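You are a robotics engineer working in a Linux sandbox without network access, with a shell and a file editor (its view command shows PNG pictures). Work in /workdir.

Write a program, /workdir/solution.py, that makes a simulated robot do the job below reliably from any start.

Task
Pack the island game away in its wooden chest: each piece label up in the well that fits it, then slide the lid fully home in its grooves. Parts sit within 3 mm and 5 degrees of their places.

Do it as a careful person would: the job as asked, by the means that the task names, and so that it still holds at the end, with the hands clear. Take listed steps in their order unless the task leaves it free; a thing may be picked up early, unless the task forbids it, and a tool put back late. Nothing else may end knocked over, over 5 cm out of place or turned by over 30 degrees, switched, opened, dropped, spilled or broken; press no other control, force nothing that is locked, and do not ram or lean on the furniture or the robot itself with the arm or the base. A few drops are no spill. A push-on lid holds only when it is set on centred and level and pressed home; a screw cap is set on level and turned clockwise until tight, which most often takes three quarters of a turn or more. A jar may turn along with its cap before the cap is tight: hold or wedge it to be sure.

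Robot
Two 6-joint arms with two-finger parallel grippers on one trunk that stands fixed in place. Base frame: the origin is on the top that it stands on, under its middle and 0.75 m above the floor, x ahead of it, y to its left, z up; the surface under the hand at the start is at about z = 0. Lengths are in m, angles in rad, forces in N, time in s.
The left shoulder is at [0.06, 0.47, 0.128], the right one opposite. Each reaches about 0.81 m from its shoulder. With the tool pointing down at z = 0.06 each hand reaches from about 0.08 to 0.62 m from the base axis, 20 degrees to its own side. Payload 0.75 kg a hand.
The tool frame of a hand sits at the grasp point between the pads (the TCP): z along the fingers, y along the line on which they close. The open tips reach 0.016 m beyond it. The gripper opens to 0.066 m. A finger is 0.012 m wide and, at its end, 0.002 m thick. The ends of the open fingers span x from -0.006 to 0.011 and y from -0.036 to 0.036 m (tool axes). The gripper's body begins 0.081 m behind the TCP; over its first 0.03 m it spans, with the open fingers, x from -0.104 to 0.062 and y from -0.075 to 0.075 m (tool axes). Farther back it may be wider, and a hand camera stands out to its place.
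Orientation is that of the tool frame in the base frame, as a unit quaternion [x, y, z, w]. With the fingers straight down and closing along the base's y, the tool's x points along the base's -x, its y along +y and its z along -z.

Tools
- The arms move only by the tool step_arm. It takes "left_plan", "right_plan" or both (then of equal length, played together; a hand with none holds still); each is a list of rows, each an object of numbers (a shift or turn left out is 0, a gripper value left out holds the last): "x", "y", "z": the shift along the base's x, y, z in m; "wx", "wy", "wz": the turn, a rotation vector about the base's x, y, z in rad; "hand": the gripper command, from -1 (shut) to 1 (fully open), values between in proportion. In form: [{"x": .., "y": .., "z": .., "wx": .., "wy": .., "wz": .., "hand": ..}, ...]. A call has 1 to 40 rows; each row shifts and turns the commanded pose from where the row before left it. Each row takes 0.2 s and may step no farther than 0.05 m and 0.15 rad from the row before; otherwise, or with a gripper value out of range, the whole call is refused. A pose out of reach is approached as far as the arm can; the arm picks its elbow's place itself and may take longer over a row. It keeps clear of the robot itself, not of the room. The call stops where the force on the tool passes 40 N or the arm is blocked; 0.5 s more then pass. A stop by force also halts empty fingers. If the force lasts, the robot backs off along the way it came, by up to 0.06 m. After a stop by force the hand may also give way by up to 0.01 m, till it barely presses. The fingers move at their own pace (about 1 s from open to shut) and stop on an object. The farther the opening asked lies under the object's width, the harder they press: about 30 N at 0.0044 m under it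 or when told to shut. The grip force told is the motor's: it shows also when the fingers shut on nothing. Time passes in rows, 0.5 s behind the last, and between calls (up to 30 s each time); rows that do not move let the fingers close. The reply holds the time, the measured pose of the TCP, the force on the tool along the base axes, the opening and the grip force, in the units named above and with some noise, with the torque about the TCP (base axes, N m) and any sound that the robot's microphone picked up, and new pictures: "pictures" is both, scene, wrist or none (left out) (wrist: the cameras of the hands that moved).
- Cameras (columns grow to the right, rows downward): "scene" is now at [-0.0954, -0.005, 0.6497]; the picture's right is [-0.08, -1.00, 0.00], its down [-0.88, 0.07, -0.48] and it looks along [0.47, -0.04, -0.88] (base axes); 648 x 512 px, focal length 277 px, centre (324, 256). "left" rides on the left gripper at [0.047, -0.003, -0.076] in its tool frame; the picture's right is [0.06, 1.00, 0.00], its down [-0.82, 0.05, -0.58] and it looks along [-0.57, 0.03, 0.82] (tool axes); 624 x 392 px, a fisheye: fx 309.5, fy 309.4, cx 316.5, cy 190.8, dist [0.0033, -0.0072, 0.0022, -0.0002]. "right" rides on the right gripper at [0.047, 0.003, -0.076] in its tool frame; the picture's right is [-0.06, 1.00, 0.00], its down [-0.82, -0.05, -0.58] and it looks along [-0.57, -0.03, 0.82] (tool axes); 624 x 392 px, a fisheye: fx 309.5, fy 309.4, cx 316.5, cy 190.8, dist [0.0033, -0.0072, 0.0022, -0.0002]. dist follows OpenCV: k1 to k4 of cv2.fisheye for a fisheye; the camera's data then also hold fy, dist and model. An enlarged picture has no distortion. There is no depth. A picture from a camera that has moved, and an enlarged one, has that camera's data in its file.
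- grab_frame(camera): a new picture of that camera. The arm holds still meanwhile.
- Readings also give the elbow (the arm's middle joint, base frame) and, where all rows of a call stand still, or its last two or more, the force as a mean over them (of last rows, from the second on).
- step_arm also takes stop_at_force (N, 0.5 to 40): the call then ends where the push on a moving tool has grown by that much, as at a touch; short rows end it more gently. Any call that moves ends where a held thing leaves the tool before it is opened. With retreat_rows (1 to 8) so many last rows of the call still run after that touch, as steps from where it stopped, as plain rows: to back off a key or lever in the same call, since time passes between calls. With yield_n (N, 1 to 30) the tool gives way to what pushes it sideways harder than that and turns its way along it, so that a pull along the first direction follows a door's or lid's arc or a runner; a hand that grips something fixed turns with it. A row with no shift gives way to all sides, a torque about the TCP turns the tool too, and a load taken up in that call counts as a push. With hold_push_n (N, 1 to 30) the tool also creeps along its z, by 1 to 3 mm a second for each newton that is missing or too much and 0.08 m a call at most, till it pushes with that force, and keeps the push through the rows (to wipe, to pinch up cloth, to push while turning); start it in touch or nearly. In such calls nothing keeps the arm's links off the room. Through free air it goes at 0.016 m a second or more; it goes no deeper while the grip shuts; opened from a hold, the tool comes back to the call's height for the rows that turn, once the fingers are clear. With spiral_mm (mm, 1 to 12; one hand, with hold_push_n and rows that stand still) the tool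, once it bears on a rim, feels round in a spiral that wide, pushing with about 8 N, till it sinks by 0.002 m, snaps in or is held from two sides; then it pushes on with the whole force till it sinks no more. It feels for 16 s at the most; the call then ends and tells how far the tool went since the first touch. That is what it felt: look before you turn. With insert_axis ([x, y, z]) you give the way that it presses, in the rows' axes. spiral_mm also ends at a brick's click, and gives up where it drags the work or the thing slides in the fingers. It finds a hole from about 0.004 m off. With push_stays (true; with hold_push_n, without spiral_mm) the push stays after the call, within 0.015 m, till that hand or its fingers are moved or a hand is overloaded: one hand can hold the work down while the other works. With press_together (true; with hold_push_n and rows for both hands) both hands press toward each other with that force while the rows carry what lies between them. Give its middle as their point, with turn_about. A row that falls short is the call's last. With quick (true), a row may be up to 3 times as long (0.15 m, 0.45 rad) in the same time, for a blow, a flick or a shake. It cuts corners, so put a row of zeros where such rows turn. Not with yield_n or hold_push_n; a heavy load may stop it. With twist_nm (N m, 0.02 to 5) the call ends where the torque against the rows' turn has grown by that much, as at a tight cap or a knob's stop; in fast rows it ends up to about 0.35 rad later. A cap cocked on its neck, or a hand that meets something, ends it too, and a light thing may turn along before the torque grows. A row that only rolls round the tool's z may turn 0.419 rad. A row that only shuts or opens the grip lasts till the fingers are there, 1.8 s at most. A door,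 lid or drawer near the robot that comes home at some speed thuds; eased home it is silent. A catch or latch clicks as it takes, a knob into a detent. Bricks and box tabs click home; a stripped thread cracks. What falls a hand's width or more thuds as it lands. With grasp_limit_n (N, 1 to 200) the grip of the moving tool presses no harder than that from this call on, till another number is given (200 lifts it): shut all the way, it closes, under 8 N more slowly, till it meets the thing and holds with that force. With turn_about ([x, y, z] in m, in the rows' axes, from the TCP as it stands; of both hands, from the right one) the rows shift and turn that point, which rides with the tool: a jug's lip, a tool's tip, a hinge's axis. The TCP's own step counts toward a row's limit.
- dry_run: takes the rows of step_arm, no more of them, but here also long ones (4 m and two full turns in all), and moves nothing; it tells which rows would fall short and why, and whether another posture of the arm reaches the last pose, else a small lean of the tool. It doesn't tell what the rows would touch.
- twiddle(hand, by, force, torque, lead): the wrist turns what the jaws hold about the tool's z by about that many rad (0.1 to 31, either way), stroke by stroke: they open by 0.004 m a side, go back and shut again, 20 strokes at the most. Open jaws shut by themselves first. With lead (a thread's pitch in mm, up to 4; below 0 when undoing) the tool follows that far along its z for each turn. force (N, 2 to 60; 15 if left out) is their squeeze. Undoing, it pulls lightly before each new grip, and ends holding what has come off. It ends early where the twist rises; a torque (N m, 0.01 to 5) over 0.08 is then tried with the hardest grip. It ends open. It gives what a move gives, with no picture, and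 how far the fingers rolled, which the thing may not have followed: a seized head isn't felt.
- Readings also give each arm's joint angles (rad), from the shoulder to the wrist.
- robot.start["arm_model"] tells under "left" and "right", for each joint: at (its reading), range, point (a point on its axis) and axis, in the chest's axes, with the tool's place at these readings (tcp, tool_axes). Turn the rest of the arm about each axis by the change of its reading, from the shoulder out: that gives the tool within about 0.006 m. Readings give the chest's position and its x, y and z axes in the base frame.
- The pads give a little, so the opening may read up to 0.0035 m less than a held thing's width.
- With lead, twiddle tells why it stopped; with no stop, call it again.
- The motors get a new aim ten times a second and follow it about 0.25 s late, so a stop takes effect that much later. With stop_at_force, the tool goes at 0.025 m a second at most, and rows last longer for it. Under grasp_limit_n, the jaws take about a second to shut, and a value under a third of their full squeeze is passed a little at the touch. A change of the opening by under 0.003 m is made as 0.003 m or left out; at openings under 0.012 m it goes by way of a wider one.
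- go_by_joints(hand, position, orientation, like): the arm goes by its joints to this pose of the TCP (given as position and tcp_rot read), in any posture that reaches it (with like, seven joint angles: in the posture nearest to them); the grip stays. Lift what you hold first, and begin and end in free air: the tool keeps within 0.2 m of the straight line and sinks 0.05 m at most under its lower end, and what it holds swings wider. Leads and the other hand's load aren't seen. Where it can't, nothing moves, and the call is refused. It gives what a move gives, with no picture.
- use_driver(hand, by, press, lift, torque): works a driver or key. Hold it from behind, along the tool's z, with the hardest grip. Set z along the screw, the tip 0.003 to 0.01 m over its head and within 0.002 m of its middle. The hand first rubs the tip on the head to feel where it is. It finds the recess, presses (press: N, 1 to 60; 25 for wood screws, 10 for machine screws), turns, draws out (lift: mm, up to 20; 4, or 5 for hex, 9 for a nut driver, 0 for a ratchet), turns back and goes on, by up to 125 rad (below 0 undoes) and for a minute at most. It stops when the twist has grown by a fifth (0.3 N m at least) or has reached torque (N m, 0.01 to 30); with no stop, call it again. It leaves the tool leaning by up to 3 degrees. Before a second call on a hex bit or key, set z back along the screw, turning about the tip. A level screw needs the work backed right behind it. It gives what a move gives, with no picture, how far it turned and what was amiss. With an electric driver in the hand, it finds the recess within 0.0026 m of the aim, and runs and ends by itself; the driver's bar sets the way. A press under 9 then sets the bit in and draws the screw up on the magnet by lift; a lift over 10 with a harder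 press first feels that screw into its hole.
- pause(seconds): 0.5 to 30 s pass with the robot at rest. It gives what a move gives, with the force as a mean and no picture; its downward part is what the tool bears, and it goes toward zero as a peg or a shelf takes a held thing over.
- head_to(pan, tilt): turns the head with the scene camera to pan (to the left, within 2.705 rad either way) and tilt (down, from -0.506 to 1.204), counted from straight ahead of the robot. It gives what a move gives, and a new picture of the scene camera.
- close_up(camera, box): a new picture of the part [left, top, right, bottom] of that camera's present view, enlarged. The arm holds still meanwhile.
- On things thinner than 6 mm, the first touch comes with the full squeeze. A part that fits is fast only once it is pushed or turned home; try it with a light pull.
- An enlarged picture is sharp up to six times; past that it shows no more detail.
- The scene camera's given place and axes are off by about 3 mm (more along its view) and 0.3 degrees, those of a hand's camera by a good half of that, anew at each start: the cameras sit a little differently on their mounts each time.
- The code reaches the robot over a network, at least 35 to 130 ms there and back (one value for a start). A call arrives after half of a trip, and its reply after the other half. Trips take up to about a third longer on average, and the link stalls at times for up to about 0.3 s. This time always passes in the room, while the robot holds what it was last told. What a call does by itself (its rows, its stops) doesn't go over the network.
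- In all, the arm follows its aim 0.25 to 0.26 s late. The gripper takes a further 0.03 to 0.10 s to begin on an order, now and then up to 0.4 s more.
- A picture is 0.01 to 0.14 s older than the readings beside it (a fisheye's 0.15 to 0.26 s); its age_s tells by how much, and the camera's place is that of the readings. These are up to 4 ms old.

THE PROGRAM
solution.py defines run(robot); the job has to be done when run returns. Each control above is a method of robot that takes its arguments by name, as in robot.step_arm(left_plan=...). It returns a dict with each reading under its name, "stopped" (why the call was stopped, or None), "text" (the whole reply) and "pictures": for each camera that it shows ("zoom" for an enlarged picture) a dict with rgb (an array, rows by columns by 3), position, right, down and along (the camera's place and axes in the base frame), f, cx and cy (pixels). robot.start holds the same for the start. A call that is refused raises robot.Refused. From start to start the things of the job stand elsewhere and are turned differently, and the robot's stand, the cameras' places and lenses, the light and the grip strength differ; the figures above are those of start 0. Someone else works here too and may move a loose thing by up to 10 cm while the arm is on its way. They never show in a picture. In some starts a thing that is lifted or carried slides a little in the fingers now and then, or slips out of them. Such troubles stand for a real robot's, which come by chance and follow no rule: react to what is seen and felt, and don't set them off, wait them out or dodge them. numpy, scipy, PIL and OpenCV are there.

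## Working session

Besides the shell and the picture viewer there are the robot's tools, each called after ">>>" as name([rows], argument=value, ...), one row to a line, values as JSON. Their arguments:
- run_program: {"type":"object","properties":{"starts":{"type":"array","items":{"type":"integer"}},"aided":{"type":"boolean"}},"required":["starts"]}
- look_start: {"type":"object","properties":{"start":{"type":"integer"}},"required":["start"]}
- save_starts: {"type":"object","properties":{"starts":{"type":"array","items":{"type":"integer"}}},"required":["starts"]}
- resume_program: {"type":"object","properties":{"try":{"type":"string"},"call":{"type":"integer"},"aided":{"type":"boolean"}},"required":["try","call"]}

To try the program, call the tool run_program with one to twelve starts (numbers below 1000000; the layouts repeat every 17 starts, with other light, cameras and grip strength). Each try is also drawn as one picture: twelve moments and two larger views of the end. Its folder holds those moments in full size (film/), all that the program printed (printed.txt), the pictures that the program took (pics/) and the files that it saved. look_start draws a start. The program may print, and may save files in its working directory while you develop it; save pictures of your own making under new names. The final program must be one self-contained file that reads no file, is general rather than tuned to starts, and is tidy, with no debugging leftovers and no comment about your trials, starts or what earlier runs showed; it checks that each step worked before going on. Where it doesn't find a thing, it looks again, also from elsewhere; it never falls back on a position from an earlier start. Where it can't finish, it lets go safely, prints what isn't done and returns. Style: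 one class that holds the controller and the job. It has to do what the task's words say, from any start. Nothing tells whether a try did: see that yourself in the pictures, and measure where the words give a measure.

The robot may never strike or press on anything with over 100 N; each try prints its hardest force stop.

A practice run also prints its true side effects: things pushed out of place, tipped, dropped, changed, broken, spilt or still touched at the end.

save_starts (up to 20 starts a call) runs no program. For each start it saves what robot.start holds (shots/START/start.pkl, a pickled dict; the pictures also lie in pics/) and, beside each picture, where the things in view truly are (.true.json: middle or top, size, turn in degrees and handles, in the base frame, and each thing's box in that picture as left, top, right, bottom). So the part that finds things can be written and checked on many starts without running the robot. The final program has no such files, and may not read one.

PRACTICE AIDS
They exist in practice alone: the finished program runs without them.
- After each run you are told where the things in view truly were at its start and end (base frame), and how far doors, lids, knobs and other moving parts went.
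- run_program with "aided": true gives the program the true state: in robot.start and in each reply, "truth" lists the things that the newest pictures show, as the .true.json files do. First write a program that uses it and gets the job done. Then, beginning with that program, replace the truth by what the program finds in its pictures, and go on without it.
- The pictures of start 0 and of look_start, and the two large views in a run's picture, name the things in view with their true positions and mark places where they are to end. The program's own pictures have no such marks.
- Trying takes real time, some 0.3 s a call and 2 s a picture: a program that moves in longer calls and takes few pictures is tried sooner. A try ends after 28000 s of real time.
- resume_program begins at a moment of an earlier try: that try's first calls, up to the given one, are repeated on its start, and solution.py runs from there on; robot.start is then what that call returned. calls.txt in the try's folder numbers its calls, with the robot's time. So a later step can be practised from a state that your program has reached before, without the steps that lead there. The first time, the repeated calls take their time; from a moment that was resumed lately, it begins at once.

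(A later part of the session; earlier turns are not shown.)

View /workdir/work/m0.png

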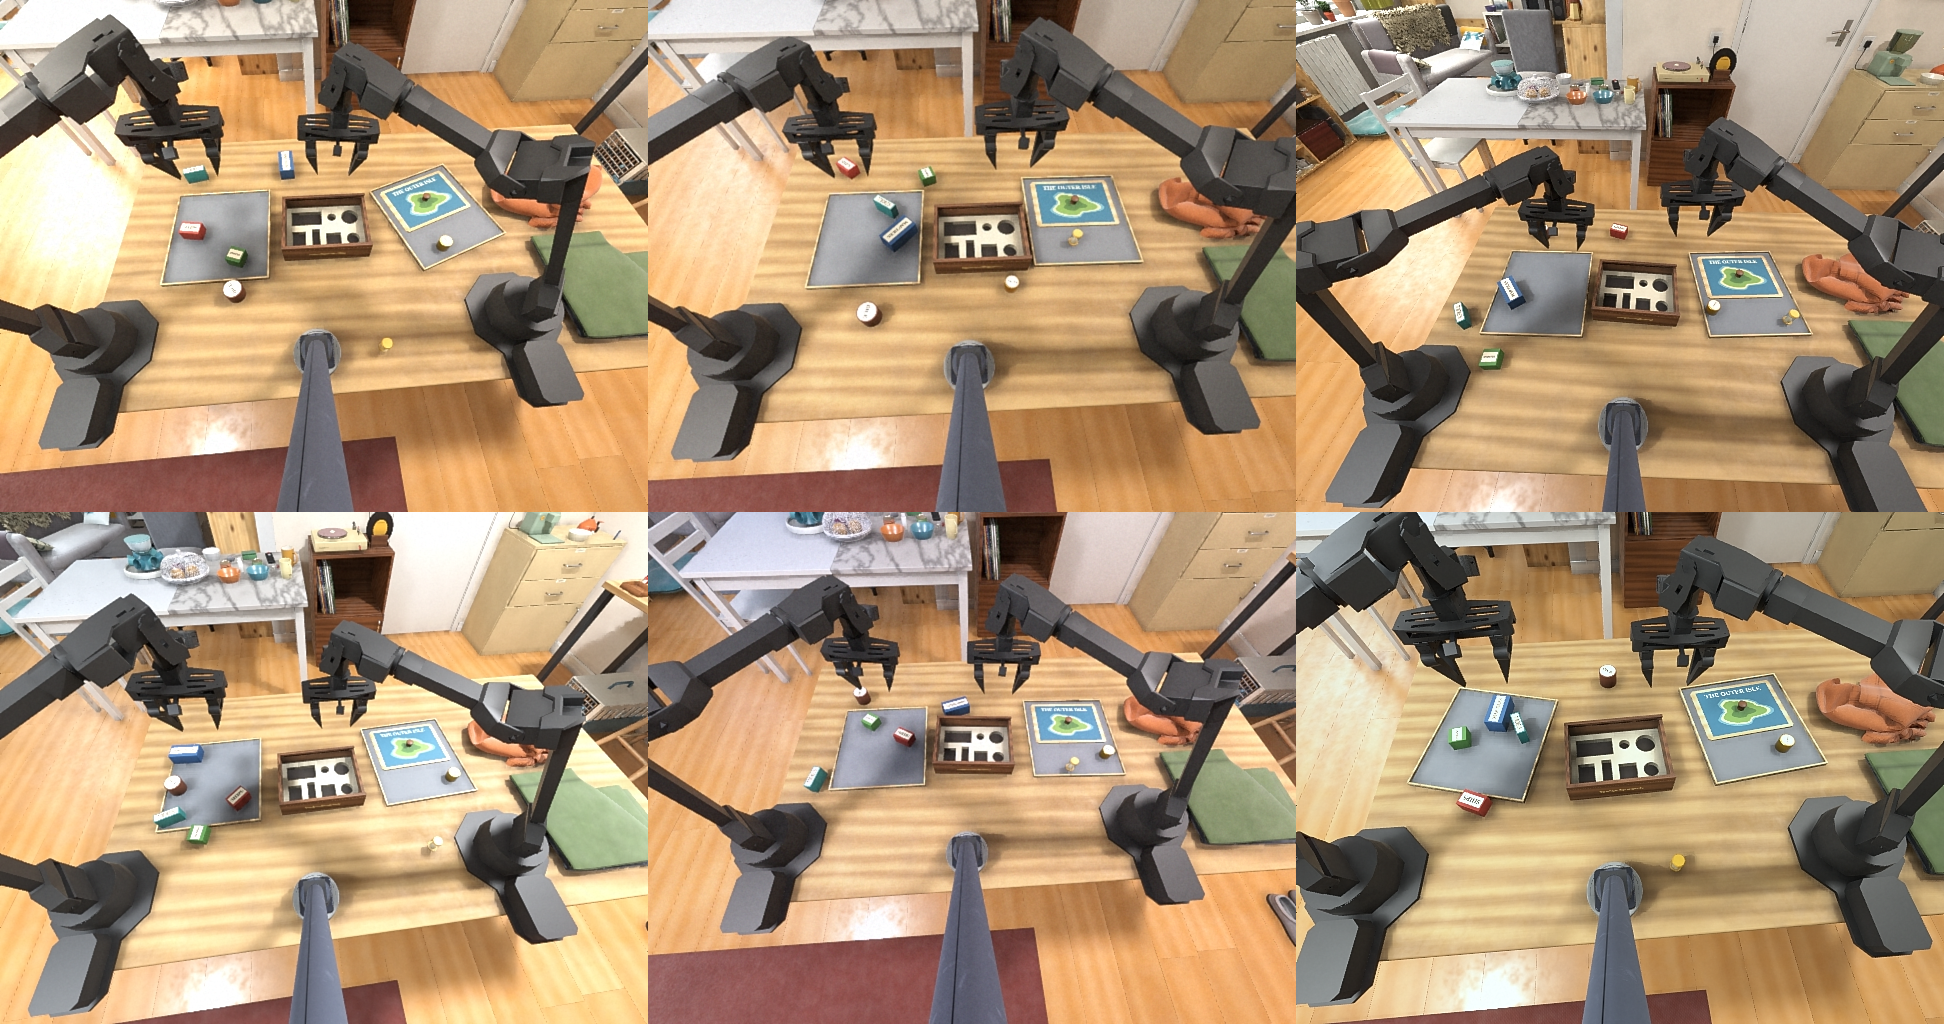

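View /workdir/work/m1.png

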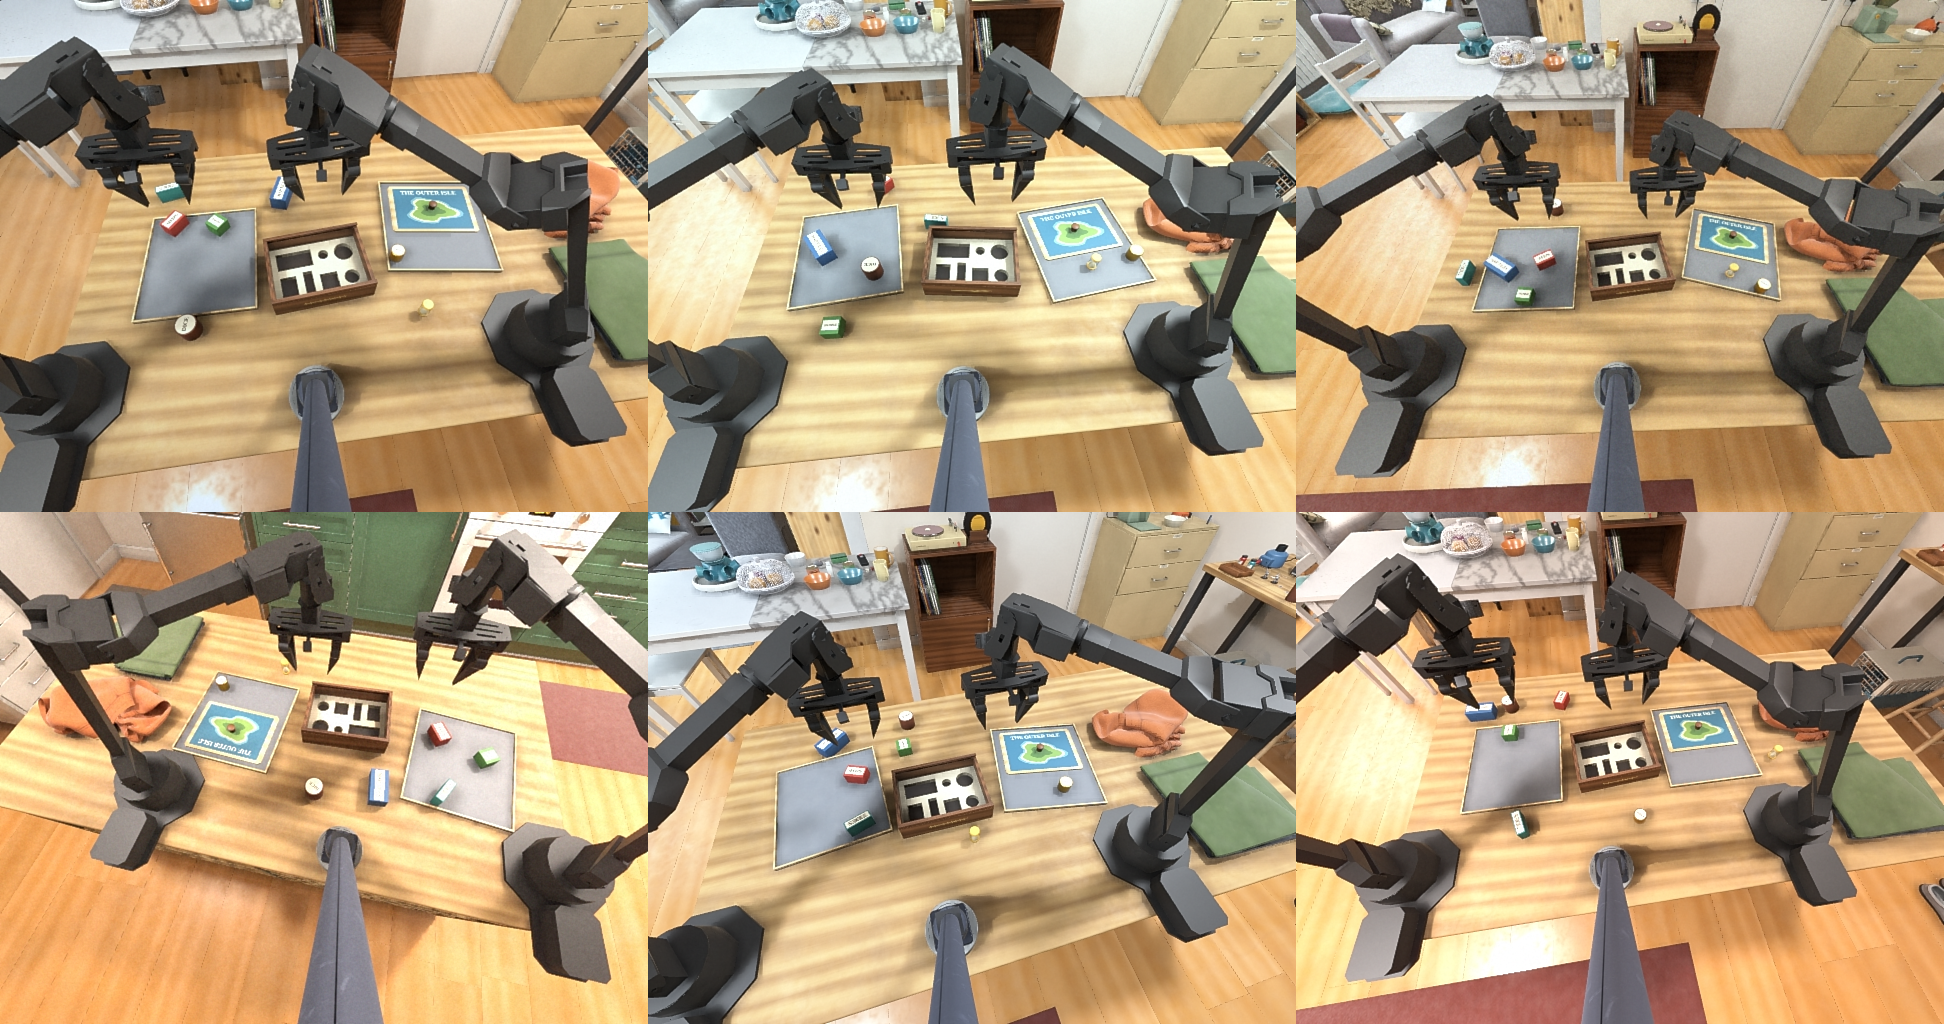

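View /workdir/work/m2.png

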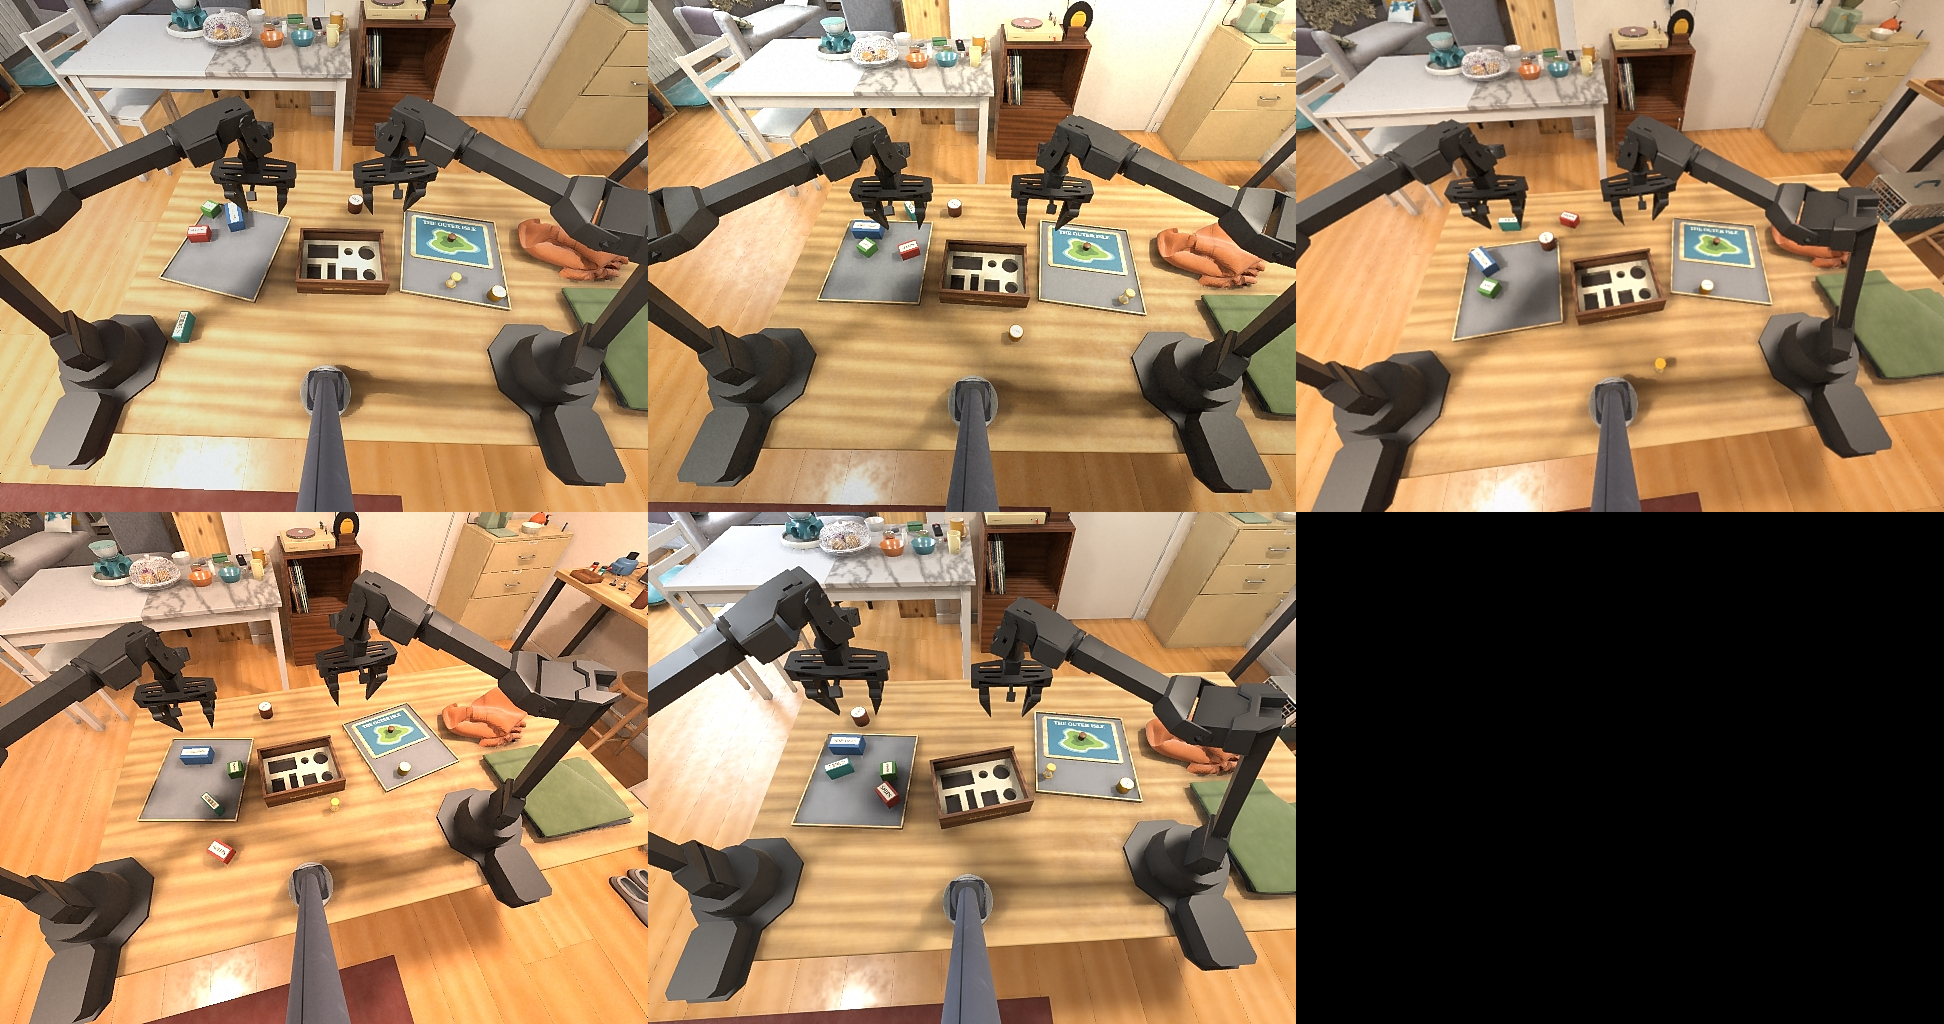

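```bash
cd /workdir; cat > solution.py <<'EOF'
import numpy as np, pickle, time
from scipy.spatial.transform import Rotation as Rot
LOG=[]
def run(robot):
    st={'r':robot.start}
    def keep(tag,r):
        LOG.append((tag,r)); st['r']=r if 'left_position' in r else st['r']
        print('==',tag); print(r['text'][:1500])
        return r
    keep('start',robot.start)
    def proj(pic,P):
        d=np.array(P)-pic['position']; z=d@pic['along']
        return pic['cx']+pic['f']*(d@pic['right'])/z, pic['cy']+pic['f']*(d@pic['down'])/z
    sc=robot.start['pictures']['scene']
    T={t['name']:t for t in robot.start['truth']}
    print(robot.start['truth'])
    for n,w in (('wooden game chest',60),('sliding lid',60)):
        u,v=proj(sc,T[n]['centre'])
        keep('zoom '+n,robot.close_up(camera='scene',box=[int(u-w),int(v-w*0.79),int(u+w),int(v+w*.79)]))
    cmd={h:(np.array(robot.start[h+'_position']),Rot.from_quat(robot.start[h+'_tcp_rot'])) for h in ('left','right')}
    DOWN=Rot.from_matrix(np.diag([-1,1,-1.]))
    def go(h,p,R,pics='wrist',hand=None):
        p0,R0=cmd[h]; dp=np.array(p)-p0; w=(R*R0.inv()).as_rotvec()
        n=int(max(1,np.ceil(np.linalg.norm(dp)/0.04),np.ceil(np.linalg.norm(w)/0.14)))
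        rows=[dict(x=dp[0]/n,y=dp[1]/n,z=dp[2]/n,wx=w[0]/n,wy=w[1]/n,wz=w[2]/n) for i in range(n)]+[dict(x=0.),dict(x=0.)]
        cmd[h]=(np.array(p),R)
        print('CMD',h,p,R.as_quat())
        return keep('go',robot.step_arm(**{h+'_plan':rows},pictures=pics))
    def ori(yaw,pitch=0): return Rot.from_euler('z',yaw,degrees=True)*Rot.from_euler('y',pitch,degrees=True)*DOWN
    c=np.array(T['wooden game chest']['centre'])
    go('left',[0.3,0.4,0.25],ori(0),'none')
    go('right',[c[0]-0.03,c[1],0.2],ori(0,30))
    keep('z',robot.close_up(camera='right',box=[162,40,472,340]))
    go('right',[c[0]-0.02,c[1],0.13],ori(0,0))
    go('right',[c[0],c[1]-0.16,0.10],ori(90,0))
    keep('z',robot.close_up(camera='right',box=[162,20,472,215]))
    go('right',[c[0],c[1]-0.17,0.075],ori(90,-30))
    keep('z',robot.close_up(camera='right',box=[162,20,472,215]))
    go('right',[c[0],c[1]-0.17,0.15],ori(90,0),'none')
    l=np.array(T['sliding lid']['centre'])
    go('right',[l[0],l[1],0.12],ori(20,0),'both')
    go('right',[l[0]-0.03,l[1],0.06],ori(20,-30))
    keep('z',robot.close_up(camera='right',box=[240,60,400,200]))
    pickle.dump(LOG,open('log.pkl','wb'))
EOF
```

```text
(no output)
```

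>>> run_program(starts=[0], aided=true)

```text
start 0: the program ran to its end; ended at 18 s after 14 calls; force stops 0; side effects: none; picture: runs/003_start0/film.png
truly, at the start (base frame, m): wooden game chest middle [0.325, -0.043, 0.032], turned -91.0 degrees; map tile box middle [0.572, 0.059, 0.02], turned -177.0 degrees; dice cup middle [0.159, 0.19, 0.022], turned 34.0 degrees; sand timer middle [0.007, -0.151, 0.022], turned -1.0 degrees; ship box middle [0.343, 0.315, 0.023], turned 171.0 degrees; tide card box middle [0.552, 0.335, 0.022], turned -167.0 degrees; pawn box middle [0.254, 0.191, 0.022], turned -111.0 degrees; coin tin middle [0.252, -0.354, 0.021], turned 16.0 degrees; sliding lid middle [0.413, -0.346, 0.017], turned -70.0 degrees; parts tray middle [0.34, 0.245, 0.006], turned -90.0 degrees; parts tray middle [0.368, -0.363, 0.006], turned -70.0 degrees
truly, at the end (base frame, m): wooden game chest middle [0.325, -0.043, 0.032], turned -91.0 degrees; map tile box middle [0.572, 0.059, 0.02], turned -177.0 degrees; dice cup middle [0.159, 0.19, 0.022], turned 34.0 degrees; sand timer middle [0.007, -0.151, 0.022], turned -1.0 degrees; ship box middle [0.343, 0.315, 0.023], turned 171.0 degrees; tide card box middle [0.552, 0.335, 0.022], turned -167.0 degrees; pawn box middle [0.254, 0.191, 0.022], turned -111.0 degrees; coin tin middle [0.252, -0.354, 0.021], turned 16.0 degrees; sliding lid middle [0.413, -0.346, 0.017], turned -70.0 degrees; parts tray middle [0.368, -0.363, 0.006], turned -70.0 degrees; parts tray middle [0.34, 0.245, 0.006], turned -90.0 degrees; orange walking shorts middle [0.397, -0.712, 0.028], its own corners (two of the hem, then the upper outer ends) [[0.434, -0.735, 0.001], [0.426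, -0.641, 0.001], [0.44, -0.628, 0.044], [0.463, -0.754, 0.011]], the middle of its top edge [0.406, -0.629, 0.051], 22% lying open
2.62, -0.65]
right_wrist_torque: [0.08, -0.05, 0.0]
right_finger_gap: 0.0659
right_gripper_force: 0.2
right_joint angles: [0.757, 0.054, 0.0, 1.74, 0.023, 1.365, -0.822]
right_elbow: [0.1151, -0.418, 0.424]
right joints allow a turn about the tool's z of: [3.84, -2.094]
chest position: [0.0001, 0.0, 0.1281]
chest axes: [[1.0, 0.0, 0.0], [0.0, 1.0, 0.0], [0.0, 0.0, 1.0]]
head pan, tilt: [-0.077, 1.075]
CMD right [np.float64(0.413), np.float64(-0.346), 0.12] [-0.17364818  0.98480775  0.          0.        ]
== go
t: 16.2
left_position: [0.2976, 0.4027, 0.2495]
left_tcp_rot: [-0.001, 1.0, -0.001, -0.008]
left_wrist_force: [2.3, -0.6, 0.5]
left_mean force: [2.02, -1.17, 0.92]
left_wrist_torque: [0.05, 0.04, 0.04]
left_finger_gap: 0.0659
left_gripper_force: 0.0
left_joint angles: [0.271, -0.358, 0.0, 1.864, 0.005, 1.651, 0.272]
left_elbow: [0.0132, 0.4829, 0.43]
right_position: [0.4069, -0.3484, 0.1293]
right_tcp_rot: [-0.178, 0.984, 0.01, -0.005]
right_wrist_force: [-4.4, -0.7, -1.2]
right_mean force: [-3.53, -0.99, -0.33]
right_wrist_torque: [0.0, 0.07, 0.0]
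right_finger_gap: 0.0659
right_gripper_force: 0.1
right_joint angles: [0.326, 0.082, 0.0, 1.805, 0.023, 1.264, -0.038]
right_elbow: [0.1401, -0.443, 0.4222]
right joints allow a turn about the tool's z of: [2.967, -2.967]
chest position: [0.0001, 0.0, 0.1281]
chest axes: [[1.0, 0.0, 0.0], [0.0, 1.0, 0.0], [0.0, 0.0, 1.0]]
head pan, tilt: [-0.077, 1.075]
CMD right [np.float64(0.383), np.float64(-0.346), 0.06] [-0.16773126  0.95125124  0.04494346  0.254887  ]
== go
t: 18.1
left_position: [0.2975, 0.4027, 0.2495]
left_tcp_rot: [-0.001, 1.0, -0.001, -0.008]
left_wrist_force: [2.2, -0.9, 0.3]
left_mean force: [2.04, -0.67, 0.38]
left_wrist_torque: [0.07, 0.07, -0.02]
left_finger_gap: 0.0659
left_gripper_force: 0.1
left_joint angles: [0.271, -0.358, 0.0, 1.864, 0.007, 1.651, 0.272]
left_elbow: [0.012, 0.4829, 0.43]
right_position: [0.3815, -0.3486, 0.0616]
right_tcp_rot: [-0.167, 0.954, 0.053, 0.242]
right_wrist_force: [4.3, 1.6, -1.2]
right_mean force: [3.23, 1.1, -1.11]
right_wrist_torque: [-0.02, 0.09, 0.01]
right_finger_gap: 0.0659
right_gripper_force: 0.1
right_joint angles: [0.351, -0.127, 0.0, 2.412, 0.054, 0.356, -0.042]
right_elbow: [0.0789, -0.463, 0.433]
right joints allow a turn about the tool's z of: [3.142, -2.967]
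chest position: [0.0001, 0.0, 0.1281]
chest axes: [[1.0, 0.0, 0.0], [0.0, 1.0, 0.0], [0.0, 0.0, 1.0]]
head pan, tilt: [-0.077, 1.075]
== z
3.58 times; it has an f, cx and cy of its own
```

```bash
cd /workdir; ls -la runs/003_start0 runs/003_start0/pics; cat runs/003_start0/calls.txt | cut -c1-200; head -c 1500 runs/003_start0/printed.txt | tail -c 300;  python3 -c "
import pickle,cv2,numpy as np
L=pickle.load(open('runs/003_start0/log.pkl','rb'))
for t,r in L:
    print(t,[k for k in r if k not in ('pictures','truth')] if t!='go' else '', {c:(p['rgb'].shape,{a:b for a,b in p.items() if a!='rgb'}) for c,p in r.get('pictures',{}).items()} if t[0]=='z' else list(r.get('pictures',{})))
print(L[4][1].keys())
print(L[4][1]['truth'])
"
```

```text
runs/003_start0:
total 15468
drwxr-xr-x 4 agent agent     4096 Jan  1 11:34 .
drwxr-xr-x 4 agent agent     4096 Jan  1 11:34 ..
-rw-r--r-- 1 agent agent      249 Jan  1  1970 calls.txt
drwxr-xr-x 2 agent agent     4096 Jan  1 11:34 film
-rw-r--r-- 1 agent agent  1220192 Jan  1  1970 film.png
-rw-r--r-- 1 agent agent 14577736 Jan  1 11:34 log.pkl
drwxr-xr-x 2 agent agent     4096 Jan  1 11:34 pics
-rw-r--r-- 1 agent agent    10732 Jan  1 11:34 printed.txt
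-rw-r--r-- 1 agent agent     2351 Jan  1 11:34 solution.py

runs/003_start0/pics:
total 6628
drwxr-xr-x 2 agent agent   4096 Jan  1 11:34 .
drwxr-xr-x 4 agent agent   4096 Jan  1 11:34 ..
-rw-r--r-- 1 agent agent    273 Jan  1  1970 000_left.json
-rw-r--r-- 1 agent agent 314767 Jan  1  1970 000_left.png
-rw-r--r-- 1 agent agent    274 Jan  1  1970 000_right.json
-rw-r--r-- 1 agent agent 341404 Jan  1  1970 000_right.png
-rw-r--r-- 1 agent agent    199 Jan  1  1970 000_scene.json
-rw-r--r-- 1 agent agent 532477 Jan  1  1970 000_scene.png
-rw-r--r-- 1 agent agent    200 Jan  1  1970 001_zoom.json
-rw-r--r-- 1 agent agent 464151 Jan  1  1970 001_zoom.png
-rw-r--r-- 1 agent agent    201 Jan  1  1970 002_zoom.json
-rw-r--r-- 1 agent agent 506196 Jan  1  1970 002_zoom.png
-rw-r--r-- 1 agent agent    275 Jan  1  1970 004_right.json
-rw-r--r-- 1 agent agent 331465 Jan  1  1970 004_right.png
-rw-r--r-- 1 agent agent    199 Jan  1  1970 005_zoom.json
-rw-r--r-- 1 agent agent 482241 Jan  1  1970 005_zoom.png
-rw-r--r-- 1 agent agent    276 Jan  1  1970 006_right.json
-rw-r--r-- 1 agent agent 334427 Jan  1  1970 006_right.png
-rw-r--r-- 1 agent agent    275 Jan  1  1970 008_right.json
-rw-r--r-- 1 agent agent 339070 Jan  1  1970 008_right.png
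-rw-r--r-- 1 agent agent    198 Jan  1  1970 009_zoom.json
-rw-r--r-- 1 agent agent 484137 Jan  1  1970 009_zoom.png
-rw-r--r-- 1 agent agent    276 Jan  1  1970 010_right.json
-rw-r--r-- 1 agent agent 352812 Jan  1  1970 010_right.png
-rw-r--r-- 1 agent agent    199 Jan  1  1970 012_zoom.json
-rw-r--r-- 1 agent agent 497540 Jan  1  1970 012_zoom.png
-rw-r--r-- 1 agent agent    276 Jan  1  1970 014_right.json
-rw-r--r-- 1 agent agent 338436 Jan  1  1970 014_right.png
-rw-r--r-- 1 agent agent    199 Jan  1  1970 014_scene.json
-rw-r--r-- 1 agent agent 527682 Jan  1  1970 014_scene.png
-rw-r--r-- 1 agent agent    275 Jan  1  1970 015_right.json
-rw-r--r-- 1 agent agent 358775 Jan  1  1970 015_right.png
-rw-r--r-- 1 agent agent    199 Jan  1  1970 016_zoom.json
-rw-r--r-- 1 agent agent 479543 Jan  1  1970 016_zoom.png
1 0.1 s close_up
2 0.2 s close_up
3 2.4 s step_arm
4 4.2 s step_arm
5 4.3 s close_up
6 6.2 s step_arm
7 9.6 s step_arm
8 9.7 s close_up
9 11.5 s step_arm
10 11.6 s close_up
11 13.4 s step_arm
12 16.2 s step_arm
13 18.1 s step_arm
14 18.2 s close_up
 'sand timer', 'centre': [0.007, -0.151, 0.022], 'size': [0.024, 0.024, 0.044], 'yaw': -1.0, 'tilt': 0, 'foot_top_z': [0.0, 0.044]}, {'name': 'ship box', 'centre': [0.343, 0.315, 0.023], 'size': [0.036, 0.054, 0.036], 'yaw': 171.0, 'tilt': 0, 'foot_top_z': [0.005, 0.041]}, {'name': 'tide card box', start ['stopped', 'text', 't', 'left_position', 'left_tcp_rot', 'left_wrist_force', 'left_wrist_torque', 'left_finger_gap', 'left_gripper_force', 'left_joint angles', 'left_elbow', 'right_position', 'right_tcp_rot', 'right_wrist_force', 'right_wrist_torque', 'right_finger_gap', 'right_gripper_force', 'right_joint angles', 'right_elbow', 'chest position', 'chest axes', 'head pan, tilt', 'arm_model'] ['scene', 'right', 'left']
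zoom wooden game chest ['stopped', 'text', '5.39 times; it has an f, cx and cy of its own'] {'zoom': ((512, 648, 3), {'position': array([-0.0954, -0.005 ,  0.6497]), 'right': array([-0.0776, -0.997 ,  0.    ]), 'down': array([-0.8766,  0.0682, -0.4764]), 'along': array([ 0.4749, -0.0369, -0.8792]), 'f': 1493.2, 'cx': 318.6, 'cy': 415.0, 'age_s': 0.048})}
zoom sliding lid ['stopped', 'text', '5.39 times; it has an f, cx and cy of its own'] {'zoom': ((512, 648, 3), {'position': array([-0.0954, -0.005 ,  0.6497]), 'right': array([-0.0776, -0.997 ,  0.    ]), 'down': array([-0.8766,  0.0682, -0.4764]), 'along': array([ 0.4749, -0.0369, -0.8792]), 'f': 1493.2, 'cx': -225.7, 'cy': 565.9, 'age_s': 0.044})}
go  []
go  ['right']
z ['stopped', 'text', '1.67 times; it has an f, cx and cy of its own'] {'zoom': ((624, 624, 3), {'position': array([ 0.2901, -0.0401,  0.2955]), 'right': array([ 0.0572,  0.998 , -0.0289]), 'down': array([ 0.9935, -0.054 ,  0.1007]), 'along': array([ 0.0989, -0.0345, -0.9945]), 'f': 518.2, 'cx': 310.5, 'cy': 313.6, 'age_s': 0.223})}
go  ['right']
go  ['right']
z ['stopped', 'text', '1.63 times; it has an f, cx and cy of its own'] {'zoom': ((624, 624, 3), {'position': array([ 0.3236, -0.2482,  0.1762]), 'right': array([-0.9972,  0.0598,  0.0445]), 'down': array([0.0745, 0.8227, 0.5635]), 'along': array([-0.003 ,  0.5652, -0.825 ]), 'f': 503.3, 'cx': 310.6, 'cy': 462.4, 'age_s': 0.212})}
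go  ['right']
z ['stopped', 'text', '1.63 times; it has an f, cx and cy of its own'] {'zoom': ((624, 624, 3), {'position': array([ 0.3241, -0.2926,  0.1194]), 'right': array([-0.9965,  0.0337,  0.0754]), 'down': array([0.0826, 0.4263, 0.9008]), 'along': array([-0.0018,  0.904 , -0.4276]), 'f': 503.3, 'cx': 310.6, 'cy': 462.4, 'age_s': 0.205})}
go  []
go  ['scene', 'right']
go  ['right']
z ['stopped', 'text', '3.58 times; it has an f, cx and cy of its own'] {'zoom': ((624, 624, 3), {'position': array([ 0.3084, -0.3733,  0.1069]), 'right': array([-0.2953,  0.9541,  0.0491]), 'down': array([0.4356, 0.0887, 0.8958]), 'along': array([ 0.8503,  0.286 , -0.4418]), 'f': 1106.8, 'cx': 297.5, 'cy': 550.6, 'age_s': 0.201})}
dict_keys(['stopped', 'text', 't', 'left_position', 'left_tcp_rot', 'left_wrist_force', 'left_mean force', 'left_wrist_torque', 'left_finger_gap', 'left_gripper_force', 'left_joint angles', 'left_elbow', 'right_position', 'right_tcp_rot', 'right_wrist_force', 'right_mean force', 'right_wrist_torque', 'right_finger_gap', 'right_gripper_force', 'right_joint angles', 'right_elbow', "right joints allow a turn about the tool's z of", 'chest position', 'chest axes', 'head pan, tilt', 'truth', 'pictures'])
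[{'name': 'wooden game chest', 'centre': [0.325, -0.043, 0.032], 'size': [0.226, 0.166, 0.064], 'yaw': -91.0, 'tilt': 0, 'foot_top_z': [0.0, 0.064]}, {'name': 'map tile box', 'centre': [0.572, 0.059, 0.02], 'size': [0.084, 0.044, 0.04], 'yaw': -177.0, 'tilt': 0, 'foot_top_z': [0.0, 0.04]}, {'name': 'dice cup', 'centre': [0.159, 0.19, 0.022], 'size': [0.046, 0.046, 0.043], 'yaw': 34.0, 'tilt': 0, 'foot_top_z': [0.0, 0.043]}, {'name': 'sand timer', 'centre': [0.007, -0.151, 0.022], 'size': [0.024, 0.024, 0.044], 'yaw': -1.0, 'tilt': 0, 'foot_top_z': [0.0, 0.044]}, {'name': 'ship box', 'centre': [0.343, 0.315, 0.023], 'size': [0.036, 0.054, 0.036], 'yaw': 171.0, 'tilt': 0, 'foot_top_z': [0.005, 0.041]}, {'name': 'tide card box', 'centre': [0.552, 0.335, 0.022], 'size': [0.021, 0.062, 0.044], 'yaw': -167.0, 'tilt': 0, 'foot_top_z': [0.0, 0.044]}, {'name': 'pawn box', 'centre': [0.254, 0.191, 0.022], 'size': [0.04, 0.04, 0.034], 'yaw': -111.0, 'tilt': 0, 'foot_top_z': [0.005, 0.039]}, {'name': 'coin tin', 'centre': [0.252, -0.354, 0.021], 'size': [0.034, 0.034, 0.032], 'yaw': 16.0, 'tilt': 0, 'foot_top_z': [0.005, 0.037]}, {'name': 'sliding lid', 'centre': [0.413, -0.346, 0.017], 'size': [0.221, 0.156, 0.024], 'yaw': -70.0, 'tilt': 0, 'foot_top_z': [0.005, 0.029]}, {'name': 'parts tray', 'centre': [0.34, 0.245, 0.006], 'size': [0.27, 0.29, 0.012], 'yaw': -90.0, 'tilt': 0, 'foot_top_z': [0.0, 0.012]}, {'name': 'parts tray', 'centre': [0.368, -0.363, 0.006], 'size': [0.27, 0.29, 0.012], 'yaw': -70.0, 'tilt': 0, 'foot_top_z': [0.0, 0.012]}]
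```

```bash
cd /workdir; cat > work/mont.py <<'EOF'
import sys,cv2,numpy as np
def mont(ims,cols,out,scale=1.0):
    h=max(i.shape[0] for i in ims); w=max(i.shape[1] for i in ims)
    rows=-(-len(ims)//cols)
    M=np.zeros((rows*h,cols*w,3),np.uint8)
    for k,i in enumerate(ims):
        M[k//cols*h:k//cols*h+i.shape[0],k%cols*w:k%cols*w+i.shape[1]]=i
    if scale!=1: M=cv2.resize(M,None,fx=scale,fy=scale,interpolation=cv2.INTER_AREA)
    cv2.imwrite(out,M)
if __name__=='__main__':
    mont([cv2.imread(f) for f in sys.argv[4:]],int(sys.argv[2]),sys.argv[1],float(sys.argv[3]))
EOF
P=runs/003_start0/pics; python3 work/mont.py work/a.png 3 1 $P/001_zoom.png $P/002_zoom.png $P/005_zoom.png $P/009_zoom.png $P/012_zoom.png $P/016_zoom.png;  python3 work/mont.py work/b.png 3 1 $P/004_right.png $P/006_right.png $P/008_right.png $P/010_right.png $P/014_right.png $P/015_right.png
```

```text
(no output)
```

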